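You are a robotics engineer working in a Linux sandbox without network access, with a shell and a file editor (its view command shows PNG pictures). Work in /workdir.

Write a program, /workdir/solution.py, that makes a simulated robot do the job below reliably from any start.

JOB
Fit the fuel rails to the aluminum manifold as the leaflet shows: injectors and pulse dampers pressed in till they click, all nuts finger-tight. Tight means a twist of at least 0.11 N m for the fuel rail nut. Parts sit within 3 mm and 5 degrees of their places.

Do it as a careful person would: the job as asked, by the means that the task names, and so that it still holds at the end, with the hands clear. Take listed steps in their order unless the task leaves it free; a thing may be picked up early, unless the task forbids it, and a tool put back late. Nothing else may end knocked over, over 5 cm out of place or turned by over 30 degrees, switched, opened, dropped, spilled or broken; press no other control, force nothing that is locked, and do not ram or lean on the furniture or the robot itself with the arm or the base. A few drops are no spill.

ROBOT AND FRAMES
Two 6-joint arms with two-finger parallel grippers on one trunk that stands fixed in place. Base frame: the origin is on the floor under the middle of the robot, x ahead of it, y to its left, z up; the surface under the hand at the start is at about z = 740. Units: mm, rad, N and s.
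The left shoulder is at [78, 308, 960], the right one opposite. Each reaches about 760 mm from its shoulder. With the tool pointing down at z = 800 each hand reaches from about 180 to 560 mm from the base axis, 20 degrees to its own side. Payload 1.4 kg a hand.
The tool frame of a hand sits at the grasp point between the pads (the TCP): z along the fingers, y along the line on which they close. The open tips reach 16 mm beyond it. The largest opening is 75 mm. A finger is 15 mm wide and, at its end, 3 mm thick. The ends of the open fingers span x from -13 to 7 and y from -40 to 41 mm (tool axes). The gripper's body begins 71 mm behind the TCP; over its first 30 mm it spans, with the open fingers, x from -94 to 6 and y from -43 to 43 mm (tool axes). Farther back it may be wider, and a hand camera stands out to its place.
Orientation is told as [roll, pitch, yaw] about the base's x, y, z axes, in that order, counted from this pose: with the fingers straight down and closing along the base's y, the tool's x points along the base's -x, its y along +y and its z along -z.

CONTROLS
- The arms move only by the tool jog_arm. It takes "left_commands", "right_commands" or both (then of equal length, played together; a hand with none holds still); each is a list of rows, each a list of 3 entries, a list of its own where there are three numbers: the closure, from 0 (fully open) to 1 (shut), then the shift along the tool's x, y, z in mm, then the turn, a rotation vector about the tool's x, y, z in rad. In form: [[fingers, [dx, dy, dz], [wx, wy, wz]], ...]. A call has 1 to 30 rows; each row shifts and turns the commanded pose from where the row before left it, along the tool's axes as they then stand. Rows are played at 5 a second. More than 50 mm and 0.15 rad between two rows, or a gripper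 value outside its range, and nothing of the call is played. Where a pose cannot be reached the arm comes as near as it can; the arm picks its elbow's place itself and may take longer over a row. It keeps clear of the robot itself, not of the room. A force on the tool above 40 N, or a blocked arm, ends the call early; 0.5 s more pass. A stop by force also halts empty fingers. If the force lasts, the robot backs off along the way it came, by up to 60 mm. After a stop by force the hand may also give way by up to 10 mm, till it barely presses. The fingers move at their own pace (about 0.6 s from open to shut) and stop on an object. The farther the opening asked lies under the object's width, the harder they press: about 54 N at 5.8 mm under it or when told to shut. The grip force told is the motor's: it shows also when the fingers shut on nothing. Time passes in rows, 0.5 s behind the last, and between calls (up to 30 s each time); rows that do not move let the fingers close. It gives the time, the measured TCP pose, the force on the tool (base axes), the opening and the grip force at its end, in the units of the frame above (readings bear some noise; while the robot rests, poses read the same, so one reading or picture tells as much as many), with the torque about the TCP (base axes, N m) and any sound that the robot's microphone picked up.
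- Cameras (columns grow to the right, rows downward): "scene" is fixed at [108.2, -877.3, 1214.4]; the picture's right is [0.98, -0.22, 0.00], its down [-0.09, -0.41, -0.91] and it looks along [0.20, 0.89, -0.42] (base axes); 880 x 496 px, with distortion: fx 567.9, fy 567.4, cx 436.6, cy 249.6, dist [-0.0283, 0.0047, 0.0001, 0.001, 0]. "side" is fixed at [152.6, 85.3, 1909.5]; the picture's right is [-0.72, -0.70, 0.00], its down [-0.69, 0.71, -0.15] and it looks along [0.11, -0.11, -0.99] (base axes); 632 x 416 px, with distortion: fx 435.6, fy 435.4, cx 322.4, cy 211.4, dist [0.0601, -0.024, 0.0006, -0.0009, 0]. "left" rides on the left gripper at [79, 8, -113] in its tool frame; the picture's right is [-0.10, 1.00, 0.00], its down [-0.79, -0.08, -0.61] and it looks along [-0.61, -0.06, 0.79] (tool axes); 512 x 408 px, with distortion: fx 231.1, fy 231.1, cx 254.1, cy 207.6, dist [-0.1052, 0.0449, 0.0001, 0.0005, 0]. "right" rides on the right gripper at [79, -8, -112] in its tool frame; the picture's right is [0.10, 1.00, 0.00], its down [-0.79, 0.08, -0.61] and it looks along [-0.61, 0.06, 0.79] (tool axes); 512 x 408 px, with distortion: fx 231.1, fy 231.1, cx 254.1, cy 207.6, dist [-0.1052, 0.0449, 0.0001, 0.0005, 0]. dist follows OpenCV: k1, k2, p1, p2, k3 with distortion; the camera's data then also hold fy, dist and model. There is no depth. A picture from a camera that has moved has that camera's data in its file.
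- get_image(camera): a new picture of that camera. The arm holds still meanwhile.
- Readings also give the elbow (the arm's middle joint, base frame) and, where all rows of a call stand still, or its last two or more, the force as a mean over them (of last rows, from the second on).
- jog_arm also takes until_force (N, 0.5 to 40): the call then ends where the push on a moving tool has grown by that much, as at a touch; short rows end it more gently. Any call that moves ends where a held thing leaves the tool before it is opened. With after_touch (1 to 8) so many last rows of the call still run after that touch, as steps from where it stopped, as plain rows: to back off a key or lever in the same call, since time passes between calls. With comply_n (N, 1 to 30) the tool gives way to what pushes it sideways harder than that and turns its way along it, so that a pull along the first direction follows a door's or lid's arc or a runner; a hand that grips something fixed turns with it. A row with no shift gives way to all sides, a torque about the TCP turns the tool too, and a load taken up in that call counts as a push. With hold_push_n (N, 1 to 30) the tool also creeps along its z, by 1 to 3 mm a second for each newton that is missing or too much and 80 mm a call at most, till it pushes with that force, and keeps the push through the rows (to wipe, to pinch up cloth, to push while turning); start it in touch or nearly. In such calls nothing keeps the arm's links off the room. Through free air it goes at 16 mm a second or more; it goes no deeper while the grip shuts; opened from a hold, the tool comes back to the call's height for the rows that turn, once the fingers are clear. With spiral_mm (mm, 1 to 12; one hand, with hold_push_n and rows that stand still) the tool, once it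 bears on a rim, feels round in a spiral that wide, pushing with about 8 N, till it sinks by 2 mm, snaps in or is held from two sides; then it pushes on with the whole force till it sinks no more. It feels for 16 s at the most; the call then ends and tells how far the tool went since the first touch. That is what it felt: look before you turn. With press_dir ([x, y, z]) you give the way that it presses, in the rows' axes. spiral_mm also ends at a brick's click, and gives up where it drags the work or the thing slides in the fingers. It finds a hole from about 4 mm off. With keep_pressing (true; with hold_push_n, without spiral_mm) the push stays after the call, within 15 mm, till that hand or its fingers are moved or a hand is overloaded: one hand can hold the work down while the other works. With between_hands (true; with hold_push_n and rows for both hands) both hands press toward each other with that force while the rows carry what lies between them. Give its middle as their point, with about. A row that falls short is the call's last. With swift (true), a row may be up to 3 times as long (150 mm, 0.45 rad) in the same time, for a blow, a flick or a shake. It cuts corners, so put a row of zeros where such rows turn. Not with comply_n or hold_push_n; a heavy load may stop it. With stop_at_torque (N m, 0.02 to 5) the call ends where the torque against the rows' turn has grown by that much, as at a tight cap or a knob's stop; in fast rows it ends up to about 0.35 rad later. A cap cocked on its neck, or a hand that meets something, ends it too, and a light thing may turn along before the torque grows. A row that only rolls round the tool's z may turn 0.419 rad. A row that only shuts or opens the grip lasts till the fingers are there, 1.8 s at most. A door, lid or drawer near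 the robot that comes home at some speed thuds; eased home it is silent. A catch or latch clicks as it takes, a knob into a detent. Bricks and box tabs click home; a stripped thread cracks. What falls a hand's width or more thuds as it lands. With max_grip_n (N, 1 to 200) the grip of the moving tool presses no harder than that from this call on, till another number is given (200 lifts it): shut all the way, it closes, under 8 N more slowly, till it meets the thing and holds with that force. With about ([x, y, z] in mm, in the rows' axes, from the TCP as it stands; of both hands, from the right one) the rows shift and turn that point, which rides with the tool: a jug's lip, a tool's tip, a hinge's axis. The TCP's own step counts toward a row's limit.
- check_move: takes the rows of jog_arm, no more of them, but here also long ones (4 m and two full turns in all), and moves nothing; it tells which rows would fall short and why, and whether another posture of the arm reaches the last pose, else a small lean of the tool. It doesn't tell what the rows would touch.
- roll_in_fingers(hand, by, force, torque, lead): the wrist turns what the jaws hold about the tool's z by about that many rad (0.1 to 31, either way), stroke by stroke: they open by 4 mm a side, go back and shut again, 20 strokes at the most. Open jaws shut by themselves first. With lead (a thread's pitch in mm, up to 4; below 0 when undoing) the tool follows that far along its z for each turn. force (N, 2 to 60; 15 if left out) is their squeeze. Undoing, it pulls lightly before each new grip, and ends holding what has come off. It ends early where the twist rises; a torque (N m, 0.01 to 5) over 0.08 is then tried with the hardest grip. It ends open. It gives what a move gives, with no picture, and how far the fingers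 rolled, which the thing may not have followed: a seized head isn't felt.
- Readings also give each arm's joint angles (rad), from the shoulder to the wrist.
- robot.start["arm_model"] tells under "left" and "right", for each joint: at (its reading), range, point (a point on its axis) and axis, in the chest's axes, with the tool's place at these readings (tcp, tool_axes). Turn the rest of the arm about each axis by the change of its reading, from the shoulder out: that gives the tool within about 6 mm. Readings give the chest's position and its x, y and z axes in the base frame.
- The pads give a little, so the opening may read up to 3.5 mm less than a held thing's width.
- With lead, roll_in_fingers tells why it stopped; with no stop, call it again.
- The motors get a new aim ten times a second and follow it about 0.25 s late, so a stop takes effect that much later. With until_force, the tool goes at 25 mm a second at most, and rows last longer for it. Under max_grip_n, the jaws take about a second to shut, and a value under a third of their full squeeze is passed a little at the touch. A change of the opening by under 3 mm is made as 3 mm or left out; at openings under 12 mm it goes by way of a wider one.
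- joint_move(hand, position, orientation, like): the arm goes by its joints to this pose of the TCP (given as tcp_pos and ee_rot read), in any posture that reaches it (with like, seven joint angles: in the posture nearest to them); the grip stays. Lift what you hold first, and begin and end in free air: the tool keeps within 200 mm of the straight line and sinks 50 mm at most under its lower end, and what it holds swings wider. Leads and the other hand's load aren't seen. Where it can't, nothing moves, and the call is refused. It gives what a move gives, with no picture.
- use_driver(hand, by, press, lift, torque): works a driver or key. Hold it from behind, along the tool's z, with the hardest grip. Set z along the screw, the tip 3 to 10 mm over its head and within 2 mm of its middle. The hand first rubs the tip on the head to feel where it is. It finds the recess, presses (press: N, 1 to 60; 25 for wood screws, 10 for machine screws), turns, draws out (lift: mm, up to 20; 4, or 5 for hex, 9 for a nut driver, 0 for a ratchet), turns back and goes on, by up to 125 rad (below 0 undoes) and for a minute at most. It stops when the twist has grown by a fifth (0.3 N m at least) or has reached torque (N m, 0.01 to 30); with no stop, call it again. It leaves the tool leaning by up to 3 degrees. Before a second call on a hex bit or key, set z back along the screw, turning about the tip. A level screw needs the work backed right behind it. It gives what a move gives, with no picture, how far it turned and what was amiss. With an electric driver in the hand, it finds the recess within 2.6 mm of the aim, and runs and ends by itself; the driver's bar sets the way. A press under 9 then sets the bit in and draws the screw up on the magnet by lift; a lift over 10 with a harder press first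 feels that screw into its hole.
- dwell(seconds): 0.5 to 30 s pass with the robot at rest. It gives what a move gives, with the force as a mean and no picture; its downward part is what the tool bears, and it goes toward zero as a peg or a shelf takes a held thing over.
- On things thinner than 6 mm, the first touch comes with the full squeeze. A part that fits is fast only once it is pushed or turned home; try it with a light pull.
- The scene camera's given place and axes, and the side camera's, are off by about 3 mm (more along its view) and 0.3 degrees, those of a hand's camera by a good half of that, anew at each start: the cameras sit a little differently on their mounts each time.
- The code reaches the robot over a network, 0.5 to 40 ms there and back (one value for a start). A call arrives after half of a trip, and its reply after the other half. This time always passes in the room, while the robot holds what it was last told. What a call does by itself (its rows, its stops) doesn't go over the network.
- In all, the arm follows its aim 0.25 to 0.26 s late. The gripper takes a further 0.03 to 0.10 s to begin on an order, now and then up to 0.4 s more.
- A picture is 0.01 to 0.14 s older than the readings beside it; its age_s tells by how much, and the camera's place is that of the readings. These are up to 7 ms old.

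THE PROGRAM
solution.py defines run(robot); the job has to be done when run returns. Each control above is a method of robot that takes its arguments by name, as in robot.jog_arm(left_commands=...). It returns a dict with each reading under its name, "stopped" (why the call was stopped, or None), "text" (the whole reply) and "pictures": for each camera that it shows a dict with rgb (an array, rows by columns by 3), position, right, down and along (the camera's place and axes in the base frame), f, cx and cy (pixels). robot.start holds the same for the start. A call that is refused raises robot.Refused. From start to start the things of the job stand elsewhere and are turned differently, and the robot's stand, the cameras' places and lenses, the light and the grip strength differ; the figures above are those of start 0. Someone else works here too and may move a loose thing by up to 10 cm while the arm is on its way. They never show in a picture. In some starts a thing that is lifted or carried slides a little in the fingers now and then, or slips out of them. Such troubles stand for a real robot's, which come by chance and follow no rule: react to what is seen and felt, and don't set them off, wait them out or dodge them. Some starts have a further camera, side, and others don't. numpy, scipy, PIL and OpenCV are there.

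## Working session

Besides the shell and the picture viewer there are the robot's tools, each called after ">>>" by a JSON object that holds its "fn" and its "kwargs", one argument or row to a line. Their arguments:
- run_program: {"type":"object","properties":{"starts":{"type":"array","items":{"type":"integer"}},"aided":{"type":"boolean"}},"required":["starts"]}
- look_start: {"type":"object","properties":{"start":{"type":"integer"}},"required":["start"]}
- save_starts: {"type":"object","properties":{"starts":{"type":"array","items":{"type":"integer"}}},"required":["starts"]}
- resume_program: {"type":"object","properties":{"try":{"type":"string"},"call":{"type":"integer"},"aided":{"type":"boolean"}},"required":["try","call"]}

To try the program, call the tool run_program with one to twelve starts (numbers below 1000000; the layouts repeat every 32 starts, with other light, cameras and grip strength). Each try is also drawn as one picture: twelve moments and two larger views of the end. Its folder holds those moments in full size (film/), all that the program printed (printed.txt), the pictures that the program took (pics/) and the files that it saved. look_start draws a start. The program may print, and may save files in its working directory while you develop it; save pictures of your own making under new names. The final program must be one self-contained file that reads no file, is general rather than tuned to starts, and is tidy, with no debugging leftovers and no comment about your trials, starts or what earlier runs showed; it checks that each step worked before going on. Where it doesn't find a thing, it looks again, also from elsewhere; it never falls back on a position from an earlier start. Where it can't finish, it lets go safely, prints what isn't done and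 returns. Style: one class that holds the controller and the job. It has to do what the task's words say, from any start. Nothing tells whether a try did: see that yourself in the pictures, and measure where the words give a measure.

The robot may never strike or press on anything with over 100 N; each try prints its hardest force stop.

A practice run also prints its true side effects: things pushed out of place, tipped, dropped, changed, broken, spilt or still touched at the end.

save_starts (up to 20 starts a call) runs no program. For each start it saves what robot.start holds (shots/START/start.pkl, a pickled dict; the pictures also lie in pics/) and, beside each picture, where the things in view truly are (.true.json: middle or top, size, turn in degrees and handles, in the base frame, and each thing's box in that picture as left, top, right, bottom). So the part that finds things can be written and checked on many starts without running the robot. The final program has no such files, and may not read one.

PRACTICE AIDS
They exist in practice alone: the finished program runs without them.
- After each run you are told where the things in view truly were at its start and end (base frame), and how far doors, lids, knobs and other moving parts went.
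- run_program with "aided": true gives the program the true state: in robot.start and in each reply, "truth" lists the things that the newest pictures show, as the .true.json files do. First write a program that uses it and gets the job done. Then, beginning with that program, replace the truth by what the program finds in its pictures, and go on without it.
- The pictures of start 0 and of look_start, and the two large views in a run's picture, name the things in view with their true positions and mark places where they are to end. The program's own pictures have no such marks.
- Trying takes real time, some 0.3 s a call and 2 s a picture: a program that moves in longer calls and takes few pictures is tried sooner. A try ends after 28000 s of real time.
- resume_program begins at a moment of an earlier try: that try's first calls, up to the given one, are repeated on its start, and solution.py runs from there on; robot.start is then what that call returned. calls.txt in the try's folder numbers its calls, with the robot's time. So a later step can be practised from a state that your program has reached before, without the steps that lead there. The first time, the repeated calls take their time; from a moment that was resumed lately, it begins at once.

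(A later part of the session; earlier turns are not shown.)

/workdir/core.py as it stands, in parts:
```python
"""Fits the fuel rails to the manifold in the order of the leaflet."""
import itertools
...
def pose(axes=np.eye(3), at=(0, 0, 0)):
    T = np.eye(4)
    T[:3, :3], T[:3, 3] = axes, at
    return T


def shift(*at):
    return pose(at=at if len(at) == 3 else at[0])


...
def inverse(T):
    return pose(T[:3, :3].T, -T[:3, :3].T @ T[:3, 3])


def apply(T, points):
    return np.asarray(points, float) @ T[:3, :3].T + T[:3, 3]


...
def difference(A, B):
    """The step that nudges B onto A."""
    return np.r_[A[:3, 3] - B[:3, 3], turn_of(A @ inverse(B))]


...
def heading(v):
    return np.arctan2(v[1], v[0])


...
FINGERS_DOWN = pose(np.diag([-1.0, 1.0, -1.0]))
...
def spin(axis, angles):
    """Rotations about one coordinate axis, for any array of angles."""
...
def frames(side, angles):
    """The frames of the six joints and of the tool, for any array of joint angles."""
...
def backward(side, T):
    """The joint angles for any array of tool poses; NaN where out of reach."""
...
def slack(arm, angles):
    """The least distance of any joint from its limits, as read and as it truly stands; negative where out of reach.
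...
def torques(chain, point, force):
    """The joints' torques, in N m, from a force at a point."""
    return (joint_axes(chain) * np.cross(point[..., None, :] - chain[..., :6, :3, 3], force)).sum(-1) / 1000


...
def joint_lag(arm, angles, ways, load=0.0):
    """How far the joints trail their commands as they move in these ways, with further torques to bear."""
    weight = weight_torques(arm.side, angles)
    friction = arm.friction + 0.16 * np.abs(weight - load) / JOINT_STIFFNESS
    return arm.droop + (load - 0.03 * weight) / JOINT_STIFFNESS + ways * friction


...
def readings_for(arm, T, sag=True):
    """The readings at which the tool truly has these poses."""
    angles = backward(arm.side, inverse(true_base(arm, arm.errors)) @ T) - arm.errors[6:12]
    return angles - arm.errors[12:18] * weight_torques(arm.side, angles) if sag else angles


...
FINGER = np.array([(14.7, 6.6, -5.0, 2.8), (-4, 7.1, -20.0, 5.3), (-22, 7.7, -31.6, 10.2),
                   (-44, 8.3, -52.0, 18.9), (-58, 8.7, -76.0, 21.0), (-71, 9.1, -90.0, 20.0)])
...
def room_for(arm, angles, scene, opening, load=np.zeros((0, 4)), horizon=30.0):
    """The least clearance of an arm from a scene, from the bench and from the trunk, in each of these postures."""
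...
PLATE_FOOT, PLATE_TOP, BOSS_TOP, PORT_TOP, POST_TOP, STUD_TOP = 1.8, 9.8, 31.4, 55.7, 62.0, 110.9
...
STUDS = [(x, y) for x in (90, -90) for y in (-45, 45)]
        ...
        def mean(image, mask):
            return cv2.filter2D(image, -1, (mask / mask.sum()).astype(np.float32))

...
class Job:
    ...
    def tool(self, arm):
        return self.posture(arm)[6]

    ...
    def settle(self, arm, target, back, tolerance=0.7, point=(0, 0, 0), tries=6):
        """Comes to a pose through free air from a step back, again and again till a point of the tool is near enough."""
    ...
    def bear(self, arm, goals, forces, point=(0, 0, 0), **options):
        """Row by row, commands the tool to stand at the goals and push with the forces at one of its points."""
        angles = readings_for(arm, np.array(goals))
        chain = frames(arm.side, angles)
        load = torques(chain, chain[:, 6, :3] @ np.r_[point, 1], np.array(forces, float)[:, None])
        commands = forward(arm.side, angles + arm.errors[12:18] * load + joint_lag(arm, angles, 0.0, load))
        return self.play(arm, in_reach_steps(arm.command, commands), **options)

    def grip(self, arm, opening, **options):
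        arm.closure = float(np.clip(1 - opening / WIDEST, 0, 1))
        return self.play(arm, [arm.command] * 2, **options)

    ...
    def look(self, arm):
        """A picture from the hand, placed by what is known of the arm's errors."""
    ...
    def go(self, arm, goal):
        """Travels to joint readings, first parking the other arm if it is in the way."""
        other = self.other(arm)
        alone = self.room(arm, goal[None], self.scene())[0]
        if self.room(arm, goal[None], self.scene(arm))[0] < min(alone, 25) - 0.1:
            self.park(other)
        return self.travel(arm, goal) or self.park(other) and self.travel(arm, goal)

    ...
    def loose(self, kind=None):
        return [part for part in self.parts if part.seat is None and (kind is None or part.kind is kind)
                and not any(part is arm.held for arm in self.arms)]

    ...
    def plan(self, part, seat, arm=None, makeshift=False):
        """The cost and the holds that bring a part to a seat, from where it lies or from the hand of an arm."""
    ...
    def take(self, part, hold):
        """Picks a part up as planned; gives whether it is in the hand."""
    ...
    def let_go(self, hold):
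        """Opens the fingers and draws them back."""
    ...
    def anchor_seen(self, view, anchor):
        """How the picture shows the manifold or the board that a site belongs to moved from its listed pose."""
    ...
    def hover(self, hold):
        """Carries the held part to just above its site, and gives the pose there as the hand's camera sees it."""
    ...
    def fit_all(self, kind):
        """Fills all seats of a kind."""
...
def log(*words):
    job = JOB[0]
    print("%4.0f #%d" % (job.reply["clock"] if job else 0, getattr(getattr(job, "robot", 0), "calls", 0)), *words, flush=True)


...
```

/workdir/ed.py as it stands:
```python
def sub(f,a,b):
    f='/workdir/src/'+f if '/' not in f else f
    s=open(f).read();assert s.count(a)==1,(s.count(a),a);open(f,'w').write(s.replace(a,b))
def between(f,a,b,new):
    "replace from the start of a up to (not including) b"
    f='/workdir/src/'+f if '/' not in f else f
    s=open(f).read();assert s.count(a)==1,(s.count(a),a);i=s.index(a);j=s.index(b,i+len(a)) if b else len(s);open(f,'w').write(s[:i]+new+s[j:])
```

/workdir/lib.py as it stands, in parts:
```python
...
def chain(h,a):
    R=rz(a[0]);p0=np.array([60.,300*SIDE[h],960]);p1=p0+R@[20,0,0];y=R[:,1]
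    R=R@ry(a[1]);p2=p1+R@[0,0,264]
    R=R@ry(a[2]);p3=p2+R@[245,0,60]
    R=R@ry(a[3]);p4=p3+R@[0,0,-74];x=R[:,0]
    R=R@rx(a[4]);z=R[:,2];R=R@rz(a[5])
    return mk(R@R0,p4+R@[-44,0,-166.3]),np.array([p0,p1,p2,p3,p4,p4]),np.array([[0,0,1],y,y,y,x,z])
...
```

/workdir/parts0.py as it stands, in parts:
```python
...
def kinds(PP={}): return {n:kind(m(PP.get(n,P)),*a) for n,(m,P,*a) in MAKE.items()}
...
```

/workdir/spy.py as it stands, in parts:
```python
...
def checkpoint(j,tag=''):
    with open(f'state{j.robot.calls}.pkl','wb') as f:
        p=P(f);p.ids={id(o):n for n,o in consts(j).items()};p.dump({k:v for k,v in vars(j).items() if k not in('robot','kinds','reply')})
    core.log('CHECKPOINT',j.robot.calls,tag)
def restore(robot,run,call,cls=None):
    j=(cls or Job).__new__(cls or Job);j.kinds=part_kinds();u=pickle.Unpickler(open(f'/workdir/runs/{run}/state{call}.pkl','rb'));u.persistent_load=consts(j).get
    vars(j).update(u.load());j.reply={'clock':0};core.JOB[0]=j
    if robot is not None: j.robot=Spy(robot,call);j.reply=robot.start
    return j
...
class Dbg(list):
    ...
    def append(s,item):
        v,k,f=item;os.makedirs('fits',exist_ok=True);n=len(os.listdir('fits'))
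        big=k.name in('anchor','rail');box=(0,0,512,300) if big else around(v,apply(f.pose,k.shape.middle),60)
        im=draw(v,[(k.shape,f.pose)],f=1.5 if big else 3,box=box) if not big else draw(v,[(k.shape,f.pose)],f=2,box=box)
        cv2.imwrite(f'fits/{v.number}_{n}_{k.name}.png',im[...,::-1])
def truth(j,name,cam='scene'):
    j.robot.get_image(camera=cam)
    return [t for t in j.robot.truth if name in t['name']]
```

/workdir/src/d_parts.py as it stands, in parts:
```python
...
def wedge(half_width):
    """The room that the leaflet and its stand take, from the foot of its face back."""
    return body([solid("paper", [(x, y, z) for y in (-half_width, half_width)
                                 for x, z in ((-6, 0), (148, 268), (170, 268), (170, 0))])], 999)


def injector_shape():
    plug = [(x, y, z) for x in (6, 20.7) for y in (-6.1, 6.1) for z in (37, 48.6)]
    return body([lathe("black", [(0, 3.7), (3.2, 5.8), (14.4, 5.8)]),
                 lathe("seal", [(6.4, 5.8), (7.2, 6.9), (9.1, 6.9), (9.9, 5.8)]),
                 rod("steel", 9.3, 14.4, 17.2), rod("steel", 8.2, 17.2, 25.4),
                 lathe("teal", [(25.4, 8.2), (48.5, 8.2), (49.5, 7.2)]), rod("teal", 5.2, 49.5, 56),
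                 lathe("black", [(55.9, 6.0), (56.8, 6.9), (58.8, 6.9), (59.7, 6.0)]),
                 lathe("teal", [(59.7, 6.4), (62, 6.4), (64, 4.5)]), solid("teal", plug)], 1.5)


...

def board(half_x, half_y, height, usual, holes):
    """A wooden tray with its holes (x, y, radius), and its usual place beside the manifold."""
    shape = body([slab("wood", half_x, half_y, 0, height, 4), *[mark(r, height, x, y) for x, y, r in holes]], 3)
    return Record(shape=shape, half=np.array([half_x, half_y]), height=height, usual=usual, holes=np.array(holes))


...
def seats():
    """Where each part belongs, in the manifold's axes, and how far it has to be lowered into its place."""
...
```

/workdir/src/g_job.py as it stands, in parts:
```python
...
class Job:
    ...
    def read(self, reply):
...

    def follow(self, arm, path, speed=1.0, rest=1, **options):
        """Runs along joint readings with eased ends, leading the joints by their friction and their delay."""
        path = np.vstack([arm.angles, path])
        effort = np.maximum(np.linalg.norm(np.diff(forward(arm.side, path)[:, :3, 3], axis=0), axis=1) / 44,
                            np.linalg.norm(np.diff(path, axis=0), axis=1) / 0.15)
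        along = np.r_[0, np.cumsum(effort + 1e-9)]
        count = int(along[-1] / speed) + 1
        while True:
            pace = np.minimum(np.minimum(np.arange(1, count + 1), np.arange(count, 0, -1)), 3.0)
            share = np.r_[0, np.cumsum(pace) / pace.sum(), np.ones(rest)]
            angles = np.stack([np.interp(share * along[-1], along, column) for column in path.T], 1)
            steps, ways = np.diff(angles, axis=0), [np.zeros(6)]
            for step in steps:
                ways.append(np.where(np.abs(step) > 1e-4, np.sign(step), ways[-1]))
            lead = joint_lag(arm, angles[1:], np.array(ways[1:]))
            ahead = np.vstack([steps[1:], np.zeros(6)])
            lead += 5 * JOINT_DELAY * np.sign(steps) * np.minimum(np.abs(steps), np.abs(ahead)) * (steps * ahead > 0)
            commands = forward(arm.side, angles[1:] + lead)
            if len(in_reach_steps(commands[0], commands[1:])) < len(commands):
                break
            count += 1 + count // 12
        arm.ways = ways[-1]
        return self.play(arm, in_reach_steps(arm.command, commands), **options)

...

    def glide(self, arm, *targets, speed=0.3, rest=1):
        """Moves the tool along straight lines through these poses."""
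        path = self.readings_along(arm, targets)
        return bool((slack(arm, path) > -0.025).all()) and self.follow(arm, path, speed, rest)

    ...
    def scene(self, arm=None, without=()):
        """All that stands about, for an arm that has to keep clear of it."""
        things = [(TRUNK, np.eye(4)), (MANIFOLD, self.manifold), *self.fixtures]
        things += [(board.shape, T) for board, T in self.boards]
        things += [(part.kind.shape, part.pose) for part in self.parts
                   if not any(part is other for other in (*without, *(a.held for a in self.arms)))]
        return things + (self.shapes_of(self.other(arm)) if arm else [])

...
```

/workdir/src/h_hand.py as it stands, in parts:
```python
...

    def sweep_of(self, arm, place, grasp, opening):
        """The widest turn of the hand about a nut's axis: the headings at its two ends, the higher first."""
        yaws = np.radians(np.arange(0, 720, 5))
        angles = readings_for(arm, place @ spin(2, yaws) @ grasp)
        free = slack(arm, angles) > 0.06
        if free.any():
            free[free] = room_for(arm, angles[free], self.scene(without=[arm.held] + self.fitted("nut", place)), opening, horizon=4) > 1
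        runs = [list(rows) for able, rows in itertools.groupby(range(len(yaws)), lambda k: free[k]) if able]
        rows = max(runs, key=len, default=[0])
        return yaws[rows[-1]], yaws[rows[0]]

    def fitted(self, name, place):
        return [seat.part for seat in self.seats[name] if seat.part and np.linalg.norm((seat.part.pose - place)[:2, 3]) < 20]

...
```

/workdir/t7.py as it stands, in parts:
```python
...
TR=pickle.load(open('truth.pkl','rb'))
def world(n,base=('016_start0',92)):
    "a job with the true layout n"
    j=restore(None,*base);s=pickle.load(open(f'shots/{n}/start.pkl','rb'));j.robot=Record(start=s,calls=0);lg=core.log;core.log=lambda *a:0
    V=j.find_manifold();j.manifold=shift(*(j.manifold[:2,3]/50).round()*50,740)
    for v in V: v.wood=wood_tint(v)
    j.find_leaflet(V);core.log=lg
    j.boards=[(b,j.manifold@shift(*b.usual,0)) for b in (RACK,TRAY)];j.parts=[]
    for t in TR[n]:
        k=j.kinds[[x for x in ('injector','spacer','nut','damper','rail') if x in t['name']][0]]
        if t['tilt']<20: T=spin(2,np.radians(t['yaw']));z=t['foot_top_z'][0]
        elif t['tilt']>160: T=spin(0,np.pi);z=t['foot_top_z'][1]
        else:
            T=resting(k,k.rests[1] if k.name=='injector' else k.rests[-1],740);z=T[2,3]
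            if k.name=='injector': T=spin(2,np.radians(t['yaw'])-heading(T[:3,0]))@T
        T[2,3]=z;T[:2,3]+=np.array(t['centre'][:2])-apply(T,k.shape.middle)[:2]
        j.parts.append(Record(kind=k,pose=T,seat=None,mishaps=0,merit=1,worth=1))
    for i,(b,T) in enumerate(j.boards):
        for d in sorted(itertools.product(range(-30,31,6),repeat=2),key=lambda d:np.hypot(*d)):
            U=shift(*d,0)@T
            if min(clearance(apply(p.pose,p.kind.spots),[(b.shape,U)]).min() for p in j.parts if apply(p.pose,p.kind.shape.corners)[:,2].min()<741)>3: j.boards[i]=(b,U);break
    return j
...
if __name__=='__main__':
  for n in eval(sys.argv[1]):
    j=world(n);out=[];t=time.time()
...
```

```bash
cd /workdir && export OMP_NUM_THREADS=1 && cat t7.py | head -50 && python - <<'E'
from ed import *
sub('g_job.py','def follow(self, arm, path, speed=1.0, rest=1, **options):\n        """Runs along joint readings with eased ends, leading the joints by their friction and their delay."""',
'def follow(self, arm, path, speed=1.0, rest=1, push=0.0, **options):\n        """Runs along joint readings with eased ends, leading the joints by their friction and their delay.\n\n        With push, the tool bears down on what it touches with that force.\n        """')
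sub('g_job.py','            lead = joint_lag(arm, angles[1:], np.array(ways[1:]))\n','''            chain = frames(arm.side, angles[1:])
            lead = joint_lag(arm, angles[1:], np.array(ways[1:]), torques(chain, chain[:, 6, :3, 3], -push * Z))
''')
sub('g_job.py','def glide(self, arm, *targets, speed=0.3, rest=1):','def glide(self, arm, *targets, speed=0.3, rest=1, **options):')
sub('g_job.py','self.follow(arm, path, speed, rest)','self.follow(arm, path, speed, rest, **options)')
sub('d_parts.py','def board(half_x','''def turning_grasp(lean):
    """A grasp on a nut's flats from above, with the fingertips just over its flange."""
    T = spin(1, lean) @ FINGERS_DOWN
    rim = apply(T, [(x, 0, z) for z, x in (*FINGER[2::-1, :2], *FINGER[:3, ::2])])
    low = rim[:, 2].argmin()
    level = rim[low, 2] + 5
    sides = [np.interp(level, edge[:, 2], edge[:, 0]) for edge in (rim[low::-1], rim[low:])]
    return shift(-np.clip(np.mean(sides), rim[low, 0] - 5, rim[low, 0] + 5), 0, 2.4 - rim[low, 2]) @ T


TURNING_GRASPS = [turning_grasp(lean) for lean in np.radians(np.arange(-54, 55, 6))]


def board(half_x''')
between('h_hand.py','    def sweep_of(','    def fitted(','''    def stroke_of(self, arm, place, grasp, scene):
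        """The widest turn of the hand about a nut's axis: the headings at its two ends, the higher first."""
        yaws = np.radians(np.arange(0, 360, 5))
        angles = readings_for(arm, np.array([shift(0, 0, up) @ place for up in (0, 25)])[:, None] @ spin(2, yaws) @ grasp)
        free = (slack(arm, angles) > 0.035).all(0)
        if free.any():
            free[free] = room_for(arm, angles[0, free], scene, 28, horizon=4) > 1
        runs = [list(rows) for able, rows in itertools.groupby(range(144), lambda k: free[k % 72]) if able]
        rows = max(runs, key=len, default=[0])
        return np.radians(5 * rows[-1]), np.radians(5 * rows[0])

''')
E
cat > t9.py <<'E'
exec(open('t7.py').read().split("for n in")[0]) if 0 else None
from spy import *
J=[restore(None,r,c) for r,c in (('016_start0',92),('012_start3',78))]
for g in TURNING_GRASPS[::3]: print(g[:3,3],g[:3,2])
for j in J:
  for x,y in ((400,0),(400,100),(475,0),(475,100),(550,0),(550,50),(550,100),(550,-100)):
    j.manifold=shift(x,y,740);j.fixtures=[(wedge(218),shift(x+220,y,740))];j.parts=[];j.boards=[]
    S=seats()
    for n in('injector','spacer','rail'):
        for s in S[n]: j.parts.append(Record(kind=j.kinds[n],pose=j.manifold@s.place,seat=s))
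    out=[]
    for s in S['nut']:
        P=j.manifold@s.place@shift(0,0,-8)
        r=[(np.degrees(np.subtract(*j.stroke_of(a,P,g,j.scene()))).round(),-abs(6*i-54),a.name[0],6*i-54) for a in j.arms for i,g in enumerate(TURNING_GRASPS)]
        out.append(max(r))
    print(x,y,[(int(a),c,d) for a,b,c,d in out])
E
python t9.py
```

```text
from spy import *
TR=pickle.load(open('truth.pkl','rb'))
def world(n,base=('016_start0',92)):
    "a job with the true layout n"
    j=restore(None,*base);s=pickle.load(open(f'shots/{n}/start.pkl','rb'));j.robot=Record(start=s,calls=0);lg=core.log;core.log=lambda *a:0
    V=j.find_manifold();j.manifold=shift(*(j.manifold[:2,3]/50).round()*50,740)
    for v in V: v.wood=wood_tint(v)
    j.find_leaflet(V);core.log=lg
    j.boards=[(b,j.manifold@shift(*b.usual,0)) for b in (RACK,TRAY)];j.parts=[]
    for t in TR[n]:
        k=j.kinds[[x for x in ('injector','spacer','nut','damper','rail') if x in t['name']][0]]
        if t['tilt']<20: T=spin(2,np.radians(t['yaw']));z=t['foot_top_z'][0]
        elif t['tilt']>160: T=spin(0,np.pi);z=t['foot_top_z'][1]
        else:
            T=resting(k,k.rests[1] if k.name=='injector' else k.rests[-1],740);z=T[2,3]
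            if k.name=='injector': T=spin(2,np.radians(t['yaw'])-heading(T[:3,0]))@T
        T[2,3]=z;T[:2,3]+=np.array(t['centre'][:2])-apply(T,k.shape.middle)[:2]
        j.parts.append(Record(kind=k,pose=T,seat=None,mishaps=0,merit=1,worth=1))
    for i,(b,T) in enumerate(j.boards):
        for d in sorted(itertools.product(range(-30,31,6),repeat=2),key=lambda d:np.hypot(*d)):
            U=shift(*d,0)@T
            if min(clearance(apply(p.pose,p.kind.spots),[(b.shape,U)]).min() for p in j.parts if apply(p.pose,p.kind.shape.corners)[:,2].min()<741)>3: j.boards[i]=(b,U);break
    return j
def draw_world(j,f=1.2,marks=()):
    im=np.full((int(620*f),int(1300*f),3),60,np.uint8);px=lambda p:np.int32(np.c_[650-p[:,1],760-p[:,0]]*f)
    for s,T in sorted(j.scene(),key=lambda x:-x[0].radius):
        for o in s.solids: cv2.fillConvexPoly(im,cv2.convexHull(px(apply(T,o.corners))),list(PAINTS.values())[o.paint])
    for m in marks: cv2.circle(im,tuple(map(int,px(m[None])[0])),int(45*f),(255,255,0),1)
    return im
if __name__=='__main__':
  for n in eval(sys.argv[1]):
    j=world(n);out=[];t=time.time()
    for name in sys.argv[2].split(','):
        k=j.kinds[name]
        for other in j.kinds:
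            if other==name: break
            for s in j.seats[other]:
                if s.part is None:
                    p=(j.loose(j.kinds[other]) or [None])[0]
                    if p: p.pose=j.manifold@s.place;p.seat=s;s.part=p
        for s in j.seats[name]:
            if not j.loose(k): break
            (c,H),p=min(((j.plan(p,s),p) for p in j.loose(k)),key=lambda x:x[0][0])
            if not H: (c,H),p=min(((j.plan(p,s,makeshift=True),p) for p in j.loose(k)),key=lambda x:x[0][0]);out.append('m')
            out.append(f'{c:.0f}' if H else f'INF{apply(p.pose,k.shape.middle)[:2].round()}{j.seats[name].index(s) if 0 else ""}')
            p.pose=j.manifold@s.place;p.seat=s;s.part=p
        out.append('|')
    print(n,j.manifold[:2,3],*out,f'{time.time()-t:.0f}s',flush=True)
[-6.19  0.   16.38] [ 0.81  0.   -0.59]
[-4.82  0.   18.17] [ 0.59  0.   -0.81]
[-3.16  0.   18.42] [ 0.31  0.   -0.95]
[ 1.6  0.  17.1] [ 0.  0. -1.]
[ 1.28  0.   17.93] [-0.31  0.   -0.95]
[-0.4   0.   17.23] [-0.59  0.   -0.81]
[-12.31   0.    16.23] [-0.81  0.   -0.59]
400 0 [(160, 'r', -30), (170, 'l', -30), (205, 'l', -30), (205, 'r', -30)]
400 100 [(175, 'l', -30), (195, 'l', -30), (200, 'r', -30), (200, 'l', -30)]
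475 0 [(115, 'r', -42), (135, 'l', -48), (205, 'r', -30), (200, 'l', -30)]
475 100 [(135, 'l', -42), (155, 'l', -30), (200, 'l', -30), (200, 'l', -30)]
550 0 [(40, 'l', -48), (90, 'l', -48), (175, 'r', -30), (185, 'l', -30)]
550 50 [(75, 'l', -48), (105, 'l', -48), (170, 'l', -30), (200, 'l', -30)]
550 100 [(80, 'l', -48), (115, 'l', -48), (185, 'l', -30), (205, 'l', -30)]
550 -100 [(80, 'r', -42), (75, 'r', -48), (200, 'r', -30), (180, 'r', -30)]
400 0 [(170, 'r', -30), (160, 'l', -30), (200, 'r', -30), (205, 'r', -30)]
400 100 [(160, 'l', -30), (190, 'l', -30), (200, 'r', -30), (200, 'l', -30)]
475 0 [(120, 'r', -42), (125, 'l', -48), (205, 'r', -30), (205, 'l', -30)]
475 100 [(120, 'l', -42), (145, 'l', -42), (205, 'l', -30), (200, 'l', -30)]
550 0 [(50, 'r', -42), (70, 'l', -48), (185, 'r', -30), (175, 'l', -30)]
550 50 [(45, 'l', -48), (90, 'l', -48), (165, 'r', -30), (190, 'l', -30)]
550 100 [(75, 'l', -48), (100, 'l', -48), (180, 'l', -30), (200, 'l', -30)]
550 -100 [(90, 'r', -42), (85, 'r', -48), (205, 'r', -30), (185, 'r', -30)]
```

```bash
cd /workdir && cat > exp.py <<'E'
from spy import *
def run(robot):
    j=restore(robot,'018_start0',270);core.DEBUG=Dbg()
    try:
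        j.read(robot.start)
        j.seats['rail']=j.seats['rail'][:1]
        j.fit_all(j.kinds['rail']);log([(t['centre'],t['tilt']) for t in truth(j,'fuel rail','left') if t['centre'][2]>800])
        k=j.kinds['nut'];s=j.seats['nut'][1]
        (c,H),p=min(((j.plan(p,s),p) for p in j.loose(k)),key=lambda x:x[0][0]);log(c,' | '.join(map(tell,H)))
        a=H[0].arm;log('take',j.take(p,H[0]))
        c,H=j.plan(p,s,a);log(c,' | '.join(map(tell,H)));h=H[0]
        P=j.manifold@shift(*STUDS[1],STUD_TOP-1.3);h.pose=P@spin(2,heading(h.pose[:3,0]))
        place=j.hover(h);foot=inverse(a.grasp)[:3,3]
        G=[a.grasp]
        def at(z,yaw): return shift(0,0,z)@place@spin(2,yaw)@G[0]
        def rep(t,yaw):
            tr=[(x['centre'],x['yaw'],x['tilt'],x['foot_top_z']) for x in truth(j,'nut',a.name) if x['centre'][2]>800]
            log(t,difference(j.tool(a)@inverse(G[0]),place@spin(2,yaw))*[1,1,1,57,57,57],a.force,a.moment,a.opening,tr)
        j.settle(a,at(3,0),6*Z,.6,foot);rep('over',0)
        j.glide(a,at(-1,0),speed=.1);rep('on',0)
        j.bear(a,[at(0,0)]*3,[-4*Z]*3,foot);rep('pressed',0)
        j.bear(a,[at(0,0)]*3,[0*Z]*3,foot);j.let_go(h);rep('free',0)
        p.pose=place;p.seat=s;s.part=p
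        scene=j.scene(without=[p])
        r=[(min(np.subtract(*j.stroke_of(a,place,g,scene)),2.3)-.3*abs(g[0,2]),i) for i,g in enumerate(TURNING_GRASPS)]
        G[0]=TURNING_GRASPS[max(r)[1]];hi,lo=j.stroke_of(a,place,G[0],scene);m=(hi+lo)/2;hi,lo=m+1.05,m-1.05;log('range',np.degrees([hi,lo]),G[0][:3,2])
        a.closure=1-26/75
        j.go(a,readings_for(a,at(22,hi)));v=j.look(a);place=j.anchor_seen(v,s)@j.manifold@inverse(j.manifold)@P@spin(2,heading(h.pose[:3,0]))
        checkpoint(j);pickle.dump((place,hi,lo,G),open('place.pkl','wb'))
        j.settle(a,at(0,hi),6*Z,.8,inverse(G[0])[:3,3]);z=0
        for n in range(14):
            rep('before',hi)
            j.grip(a,0,max_grip_n=25);rep('shut',hi)
            if n<2: j.look(a)
            j.glide(a,*[at(z-1.25*(hi-y)/6.28,y) for y in np.linspace(hi,lo,12)[1:]],speed=1,push=3 if n<2 else 0);rep('turned',lo)
            j.grip(a,26)
            tr=[x for x in truth(j,'nut',a.name) if x['centre'][2]>800]
            if tr: z=tr[0]['centre'][2]-855
            j.glide(a,*[at(z,y) for y in np.linspace(lo,hi,12)[1:]],speed=1)
    except Exception: traceback.print_exc()
E
```

```text
(no output)
```

>>> {"fn": "resume_program", "kwargs": {
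  "try": "018_start0",
  "call": 270,
  "aided": true
}}

```text
start 0: the program ran to its end; ended at 749 s after 171 calls; force stops 0; side effects: none; picture: runs/028_start0/film.png
truly, at the start (base frame, mm): rail spacer middle [225.0, -273.0, 758.0], turned 24.0 degrees; rail spacer middle [182.0, -139.0, 758.0], turned -68.0 degrees; rail spacer middle [273.0, -24.0, 758.0], turned 93.0 degrees; rail spacer middle [511.0, -248.0, 758.0], turned 125.0 degrees; fuel rail middle [210.0, 196.0, 761.0], turned -94.0 degrees; fuel rail middle [230.0, -103.0, 761.0], turned -90.0 degrees; fuel injector middle [480.0, 485.0, 749.0], turned -16.0 degrees; fuel injector middle [571.0, 298.0, 749.0], turned 160.0 degrees; fuel injector middle [303.0, 241.0, 749.0], turned 75.0 degrees; fuel injector middle [385.0, 305.0, 780.0], turned -90.0 degrees; fuel injector middle [278.0, 370.0, 749.0], turned -32.0 degrees; fuel injector middle [370.0, 472.0, 749.0], turned -8.0 degrees; fuel rail nut middle [280.0, -394.0, 745.0], turned -89.0 degrees; fuel rail nut middle [319.0, -246.0, 761.0], turned -76.0 degrees; fuel rail nut middle [314.0, -395.0, 745.0], turned -66.0 degrees; fuel rail nut middle [337.0, -125.0, 745.0], turned -96.0 degrees
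truly, at the end (base frame, mm): rail spacer middle [491.0, 95.0, 820.0], turned 168.0 degrees; rail spacer middle [182.0, -139.0, 758.0], turned -68.0 degrees; rail spacer middle [273.0, -24.0, 758.0], turned 93.0 degrees; rail spacer middle [491.0, 5.0, 820.0], turned -172.0 degrees; fuel rail middle [478.0, 52.0, 832.0], turned 90.0 degrees; fuel rail middle [230.0, -103.0, 761.0], turned -90.0 degrees; fuel injector middle [467.0, 134.0, 790.0], turned -89.0 degrees; fuel injector middle [571.0, 298.0, 749.0], turned 160.0 degrees; fuel injector middle [303.0, 241.0, 749.0], turned 75.0 degrees; fuel injector middle [466.0, -46.0, 790.0], turned -87.0 degrees; fuel injector middle [278.0, 370.0, 749.0], turned -32.0 degrees; fuel rail nut middle [280.0, -394.0, 745.0], turned -89.0 degrees; fuel rail nut middle [319.0, -246.0, 761.0], turned -76.0 degrees; fuel rail nut middle [314.0, -395.0, 745.0], turned -66.0 degrees; fuel rail nut middle [491.0, 95.0, 849.0], turned -117.0 degrees; pulse damper middle [447.0, -131.0, 754.0], turned 36.0 degrees
```

```bash
cd /workdir && cut -c1-230 runs/028_start0/out.txt | tail -n +14 | sed 's/  */ /g'
```

```text
 514 #292 press 16.0 [-1.84 -0.23 -4.52 -0.21 0.71 -0.17] [-0.9 0.7 11.8]
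 518 #295 DONE True
 518 #296 [([478.0, 52.0, 832.0], 3)]
 518 #296 7.386016381052553 l@[ 337 -125] t0 l0 w14.2 | l@seat[489 97] t0 l0 w14.2
 524 #298 confirm nut 0.58 [-1.2 -0.24 0.2 ]
 527 #301 settle 2 [ 0.77 -0.48 1.28]
 528 #302 shut 14.9 14.2 [-0.51 -0.75 1.28]
 529 #304 grasp 0 0.57 42 [2.09 0.17 1.62] [-0.16 2.53 0.06]
 529 #304 take True
 529 #304 5.220728788246579 l@seat[489 97] t0 l3 w14.9
 542 #307 anchor 0.73 469 [ 2.31 -1.17 1.08 0.01 -0.11 0.08]
 542 #307 grasp 7 0.51 43 [0.26 0.17 0.47] [-0.16 0.38 0.2 ]
 549 #313 settle 6 [-0.2 -0.29 0.93]
 549 #314 over [ 0.2 0.29 2.07 0.2 -0.27 -0.25] [0.4 0.4 1.2] [0.02 0. 0.09] 14.9 [([490.0, 95.0, 857.0], 121.0, 6, [851.0, 864.0])]
 550 #316 on [ 0.7 -0.1 -0.88 0.16 -0.14 -0.37] [-3.4 0.7 0.9] [ 0.11 -0.02 0.05] 14.9 [([491.0, 94.0, 855.0], 120.0, 0, [849.0, 860.0])]
 551 #318 pressed [ 0.5 1.29 -0.54 0.16 0.01 -0.15] [-5.7 1.7 1.3] [-0.01 -0.02 0. ] 14.9 [([491.0, 94.0, 855.0], 120.0, 0, [849.0, 860.0])]
 555 #322 free [ 5.24 1.22 33.32 0.33 -1.06 -0.04] [ 1.9 -1.9 -1.6] [-0.06 -0.03 0.01] 23.9 [([491.0, 94.0, 855.0], 120.0, 0, [849.0, 860.0])]
 555 #322 range [317.66 197.34] [ 0.1 0. -0.99]
 558 #324 anchor 0.74 184 [ 2.41 -1.28 1.56 0. 0.22 -0.1 ]
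 558 #324 CHECKPOINT 324 
 562 #327 settle 3 [-0.69 0.09 -0.7 ]
 562 #328 before [ 0.69 -0.09 0.7 0.04 -0.31 -0.01] [-0.9 0.5 1.6] [0.06 0. 0.01] 27.0 [([491.0, 94.0, 855.0], 120.0, 0, [849.0, 860.0])]
 564 #330 shut [ 0.6 -0.13 0.73 0.2 -0.34 -0.07] [3.2 0.1 5.2] [ 0.02 0.08 -0.03] 12.4 [([491.0, 94.0, 855.0], 121.0, 0, [849.0, 860.0])]
 569 #333 turned [-0.2 -0.87 0.78 0.08 0.09 0.29] [ 8.8 -4.4 3.1] [ 0.08 -0.02 0.07] 12.1 [([491.0, 94.0, 854.0], 2.0, 0, [849.0, 860.0])]
 575 #337 before [ 1.4 0.17 1.76 0.12 -0.28 -0.16] [ 9. -4.2 1. ] [-0.06 0.03 -0.08] 26.4 [([491.0, 94.0, 854.0], 2.0, 0, [849.0, 860.0])]
 577 #339 shut [ 1.4 0.7 1.89 0.25 -0.28 0.02] [ 3.7 -0.9 -0.3] [-0.15 -0.05 -0.08] 12.4 [([491.0, 94.0, 854.0], 2.0, 0, [849.0, 860.0])]
 582 #342 turned [ 0.08 -2.2 0.92 -0.31 -0.03 0.21] [ 8.4 -5.2 2.3] [0.13 0.12 0.06] 12.1 [([491.0, 94.0, 854.0], -118.0, 0, [848.0, 859.0])]
 589 #346 before [ 0.58 -0.71 1.85 0.07 -0.21 -0.04] [ 7.6 -3.2 0.1] [-0.07 0.03 -0.09] 26.0 [([491.0, 94.0, 854.0], -118.0, 0, [848.0, 859.0])]
 590 #348 shut [ 0.28 0.11 1.77 0.15 -0.22 0.02] [ 3.2 -2.6 0.2] [-0.01 -0.01 -0.06] 12.4 [([491.0, 94.0, 854.0], -117.0, 0, [848.0, 859.0])]
 596 #350 turned [-0.06 -0.76 1.15 -0.14 -0.12 0.12] [ 3.1 -1.8 0. ] [ 0.03 -0.09 0.06] 12.1 [([491.0, 94.0, 853.0], 122.0, 0, [848.0, 859.0])]
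 602 #354 before [ 1.54 -1.4 1.39 0.04 -0.38 -0.57] [ 8.1 -3.8 0.5] [-0.08 0.03 -0.04] 26.4 [([491.0, 94.0, 853.0], 122.0, 0, [848.0, 859.0])]
 604 #356 shut [ 0.69 0.01 1.35 0.4 -0.18 -0.08] [ 5.2 -3.6 0.4] [-0.04 -0.06 -0.05] 12.4 [([491.0, 94.0, 853.0], 122.0, 0, [848.0, 859.0])]
 609 #358 turned [ 0.13 -1.41 0.76 -0.2 -0.03 0.27] [ 6.4 -3. 0.1] [ 0.06 -0.08 0.06] 12.1 [([491.0, 94.0, 853.0], 3.0, 0, [848.0, 859.0])]
 615 #362 before [ 0.98 -0.9 1.48 0.1 -0.16 -0.26] [ 8.8 -4.5 1.2] [-0.08 0.05 -0.07] 26.4 [([491.0, 94.0, 853.0], 3.0, 0, [848.0, 859.0])]
 618 #364 shut [ 0.71 -0.17 1.13 0.17 -0.34 -0.05] [ 5.3 -3.3 1. ] [ 0.03 -0.02 -0.05] 12.4 [([491.0, 94.0, 853.0], 3.0, 0, [848.0, 859.0])]
 623 #366 turned [ 0.3 -0.91 0.97 -0.28 0.09 0.22] [ 9.1 -3.5 1.2] [ 0.09 -0.02 0.1 ] 12.1 [([491.0, 94.0, 853.0], -118.0, 0, [847.0, 858.0])]
 629 #370 before [ 1.31 -0.51 0.82 0.08 -0.32 -0.16] [ 8.4 -4. 0.8] [-0.03 0.03 -0.06] 26.4 [([491.0, 94.0, 853.0], -118.0, 0, [847.0, 858.0])]
 631 #372 shut [ 0.76 -0.08 0.83 0.21 -0.11 0.09] [ 4.5 -3.4 0.7] [-0.05 -0.04 -0.06] 12.4 [([491.0, 94.0, 853.0], -117.0, 0, [847.0, 858.0])]
 636 #374 turned [ 0.19 -1.17 0.44 -0.17 0.2 0.25] [ 9. -3.5 -1.1] [ 0. -0.05 0.12] 12.1 [([491.0, 94.0, 852.0], 122.0, 0, [847.0, 858.0])]
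 642 #378 before [ 2.31 -1.06 -0.58 -0.03 -0.28 -0.56] [ 8.5 -4.1 0.2] [-0.05 -0.04 -0.05] 26.4 [([491.0, 94.0, 852.0], 122.0, 0, [847.0, 858.0])]
 644 #380 shut [ 1.32 0.51 0.54 0.2 -0.39 0. ] [ 5.7 -3.2 0.9] [ 0.02 0.04 -0.01] 12.4 [([491.0, 94.0, 852.0], 122.0, 0, [847.0, 858.0])]
 649 #382 turned [ 0.18 -1.92 -0.02 -0.46 -0.02 0.18] [ 9.4 -4.7 0.6] [0.05 0.02 0.05] 12.1 [([491.0, 94.0, 852.0], 2.0, 0, [846.0, 857.0])]
 656 #386 before [ 0.69 -1.08 -0.04 0.05 -0.18 -0.38] [ 9.6 -4.1 0.3] [-0.09 0.03 -0.07] 26.4 [([491.0, 94.0, 852.0], 2.0, 0, [846.0, 857.0])]
 657 #388 shut [ 0.25 -0.08 -0.18 0.11 -0.08 -0.25] [ 3.9 -3.5 -0.1] [-0.12 -0.06 -0.06] 12.4 [([491.0, 94.0, 852.0], 2.0, 0, [846.0, 857.0])]
 662 #390 turned [ 0.28 -1.14 -0.45 -0.35 0.09 0.22] [ 9.9 -4.2 1.2] [0.1 0.1 0.09] 12.1 [([491.0, 94.0, 851.0], -118.0, 0, [846.0, 857.0])]
 669 #394 before [ 0.57 -0.07 -0.98 0.13 -0.11 -0.42] [ 9.5 -4. 1.2] [-0.06 0.04 -0.07] 26.4 [([491.0, 94.0, 851.0], -118.0, 0, [846.0, 857.0])]
 671 #396 shut [ 0.76 0.32 -0.98 0.14 -0.13 -0.14] [ 4.6 -2.2 -0.3] [-0.08 -0.05 -0.08] 12.4 [([491.0, 94.0, 851.0], -118.0, 0, [846.0, 857.0])]
 676 #398 turned [ 0.19 -1.76 -1.29 -0.55 0.24 0.38] [ 7.5 -4. 0.2] [ 0.03 -0.12 0.07] 12.4 [([491.0, 94.0, 851.0], 123.0, 0, [845.0, 856.0])]
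 682 #402 before [ 3.86 -1.83 -0.72 -0.18 -0.54 -0.31] [ 8.1 -3.4 -0.2] [-0.06 -0.03 -0.03] 26.4 [([491.0, 94.0, 851.0], 123.0, 0, [845.0, 856.0])]
 684 #404 shut [ 1.88 0.62 -0.57 0.25 -0.19 -0.14] [ 6.1 -2.9 0.5] [ 0.03 -0.01 -0.06] 12.1 [([491.0, 94.0, 851.0], 123.0, 0, [845.0, 856.0])]
 689 #406 turned [ 0.04 -2.65 -0.96 -0.88 0.09 0.02] [ 8.5 -5.1 1.1] [0.07 0.01 0.08] 12.1 [([491.0, 94.0, 851.0], 2.0, 0, [845.0, 856.0])]
 696 #410 before [ 1.53 -0.41 -0.7 0.04 -0.38 -0.4 ] [ 9.2 -4.2 1.1] [-0.04 0.04 -0.03] 26.0 [([491.0, 94.0, 851.0], 2.0, 0, [845.0, 856.0])]
 698 #412 shut [ 0.9 0.12 -1.24 0.11 -0.28 -0.27] [ 4.8 -1.8 0.4] [-0.08 -0.04 -0.05] 12.4 [([491.0, 94.0, 851.0], 2.0, 0, [845.0, 856.0])]
 703 #414 turned [ 0.15 -1.61 -1.63 -0.41 0.29 0.2 ] [ 8.2 -3.8 1. ] [ 0.04 -0.05 0.14] 12.1 [([491.0, 94.0, 850.0], -118.0, 0, [845.0, 856.0])]
 709 #418 before [ 0.94 -0.39 -2.66 0.05 -0.01 -0.53] [ 8.7 -4.6 0.1] [-0.02 0. -0.04] 26.4 [([491.0, 94.0, 850.0], -118.0, 0, [845.0, 856.0])]
 711 #420 shut [ 0.22 -0.03 -2.8 -0.08 -0.01 -0.13] [ 5.8 -2.1 0.5] [-0.04 0.02 -0.08] 12.4 [([491.0, 95.0, 850.0], -118.0, 0, [845.0, 856.0])]
 716 #422 turned [ 0.1 -0.11 -3.14 -0.26 -0.02 0.35] [ 6.5 -3.4 -0.8] [ 0.04 -0.14 0.09] 12.1 [([491.0, 95.0, 850.0], 122.0, 0, [844.0, 855.0])]
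 722 #426 before [ 3.79 -1.59 -1.93 -0.13 -0.62 -0.55] [ 7.5 -3.5 -0.6] [-0.11 0.01 -0.05] 26.4 [([491.0, 95.0, 850.0], 122.0, 0, [844.0, 855.0])]
 724 #428 shut [ 2.02 0.67 -1.9 0.36 -0.33 -0.05] [ 9.1 -4.5 0.2] [ 0.02 0.1 -0.07] 12.1 [([491.0, 95.0, 850.0], 122.0, 0, [844.0, 855.0])]
 730 #430 turned [ 0.1 -2.91 -2.47 -0.77 0.3 0.21] [ 8.9 -4.9 0.5] [ 0.06 -0.12 0.08] 12.1 [([491.0, 95.0, 849.0], 2.0, 0, [844.0, 855.0])]
 736 #434 before [-0.03 0.54 -2.59 0.07 -0.13 -0.54] [ 9.2 -4.1 -0.2] [-0.03 0.05 -0.04] 26.0 [([491.0, 95.0, 849.0], 2.0, 0, [844.0, 855.0])]
 738 #436 shut [-0.15 0.41 -2.8 -0.02 -0.09 -0.25] [ 1.4 -1. 0. ] [-0.1 -0.06 -0.08] 12.4 [([491.0, 95.0, 849.0], 2.0, 0, [844.0, 855.0])]
 743 #438 turned [-0.09 -1.13 -2.86 -0.71 0.15 0.4 ] [ 7.3 -4. -0.1] [-0.04 -0.06 0.05] 12.1 [([491.0, 95.0, 849.0], -117.0, 0, [843.0, 854.0])]
```

```bash
cd /workdir && python - <<'E'
s=open('exp.py').read()
i=s.index("        for n in range(14):")
s=s[:i]+'''        tight=False
        for n in range(30):
            j.grip(a,0,max_grip_n=25)
            if z>-7.6:
                j.glide(a,*[at(z-1.25*(hi-y)/6.28,y) for y in np.linspace(hi,lo,12)[1:]],speed=1,push=3 if n<2 else 0);rep('turned',lo)
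            else:
                rep('shut',hi)
                for y in np.linspace(hi,lo,9)[1:]:
                    j.glide(a,at(z,y),speed=1);rep('step',y);log('   lag',(backward(a.side,a.command)-a.angles)*1000//1)
                    if abs(a.moment[2])>.3: tight=True
            j.grip(a,26)
            tr=[x for x in truth(j,'nut',a.name) if x['centre'][2]>800]
            if tr: z=np.mean([tr[0]['centre'][2],np.mean(tr[0]['foot_top_z'])])-855
            j.glide(a,*[at(z,y) for y in np.linspace(lo,hi,12)[1:]],speed=1)
            if tight: break
        j.look(a)
        j.grip(a,0,max_grip_n=200);rep('HARD',hi)
        for y in np.linspace(hi,lo,16)[1:8]:
            j.glide(a,at(z,y),speed=1);rep('step',y);log('   lag',(backward(a.side,a.command)-a.angles)*1000//1)
        j.grip(a,26);j.glide(a,shift(0,0,25)@j.tool(a));j.look(a);log([(t['name'],t['centre'],t['yaw'],t['tilt']) for t in j.robot.truth if t['centre'][2]>780])
        checkpoint(j)
        j.seats['damper']=j.seats['damper'][:1]
        j.fit_all(j.kinds['damper']);log([(t['name'],t['centre'],t['yaw'],t['tilt']) for t in truth(j,'damper','left')]);j.look(a)
    except Exception: traceback.print_exc()
'''
open('exp.py','w').write(s)
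E
```

```text
(no output)
```

>>> {"fn": "resume_program", "kwargs": {
  "try": "018_start0",
  "call": 270,
  "aided": true
}}

```text
start 0: the program ran to its end; ended at 1320 s after 627 calls; force stops 0; side effects: fr damper is still touched; picture: runs/029_start0/film.png
truly, at the start (base frame, mm): rail spacer middle [225.0, -273.0, 758.0], turned 24.0 degrees; rail spacer middle [182.0, -139.0, 758.0], turned -68.0 degrees; rail spacer middle [273.0, -24.0, 758.0], turned 93.0 degrees; rail spacer middle [511.0, -248.0, 758.0], turned 125.0 degrees; fuel rail middle [210.0, 196.0, 761.0], turned -94.0 degrees; fuel rail middle [230.0, -103.0, 761.0], turned -90.0 degrees; fuel injector middle [480.0, 485.0, 749.0], turned -16.0 degrees; fuel injector middle [571.0, 298.0, 749.0], turned 160.0 degrees; fuel injector middle [303.0, 241.0, 749.0], turned 75.0 degrees; fuel injector middle [385.0, 305.0, 780.0], turned -90.0 degrees; fuel injector middle [278.0, 370.0, 749.0], turned -32.0 degrees; fuel injector middle [370.0, 472.0, 749.0], turned -8.0 degrees; fuel rail nut middle [280.0, -394.0, 745.0], turned -89.0 degrees; fuel rail nut middle [319.0, -246.0, 761.0], turned -76.0 degrees; fuel rail nut middle [314.0, -395.0, 745.0], turned -66.0 degrees; fuel rail nut middle [337.0, -125.0, 745.0], turned -96.0 degrees
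truly, at the end (base frame, mm): rail spacer middle [490.0, 96.0, 820.0], turned 168.0 degrees; rail spacer middle [182.0, -139.0, 758.0], turned -68.0 degrees; rail spacer middle [273.0, -24.0, 758.0], turned 93.0 degrees; rail spacer middle [491.0, 6.0, 820.0], turned -171.0 degrees; fuel rail middle [478.0, 53.0, 832.0], turned 90.0 degrees; fuel rail middle [230.0, -103.0, 761.0], turned -90.0 degrees; fuel injector middle [466.0, 135.0, 790.0], turned -89.0 degrees; fuel injector middle [571.0, 298.0, 749.0], turned 160.0 degrees; fuel injector middle [303.0, 241.0, 749.0], turned 75.0 degrees; fuel injector middle [466.0, -45.0, 790.0], turned -87.0 degrees; fuel injector middle [278.0, 370.0, 749.0], turned -32.0 degrees; fuel injector middle [466.0, 45.0, 790.0], turned -89.0 degrees; fuel rail nut middle [280.0, -394.0, 745.0], turned -89.0 degrees; fuel rail nut middle [319.0, -246.0, 761.0], turned -76.0 degrees; fuel rail nut middle [314.0, -395.0, 745.0], turned -66.0 degrees; fuel rail nut middle [490.0, 96.0, 847.0], turned 111.0 degrees
```

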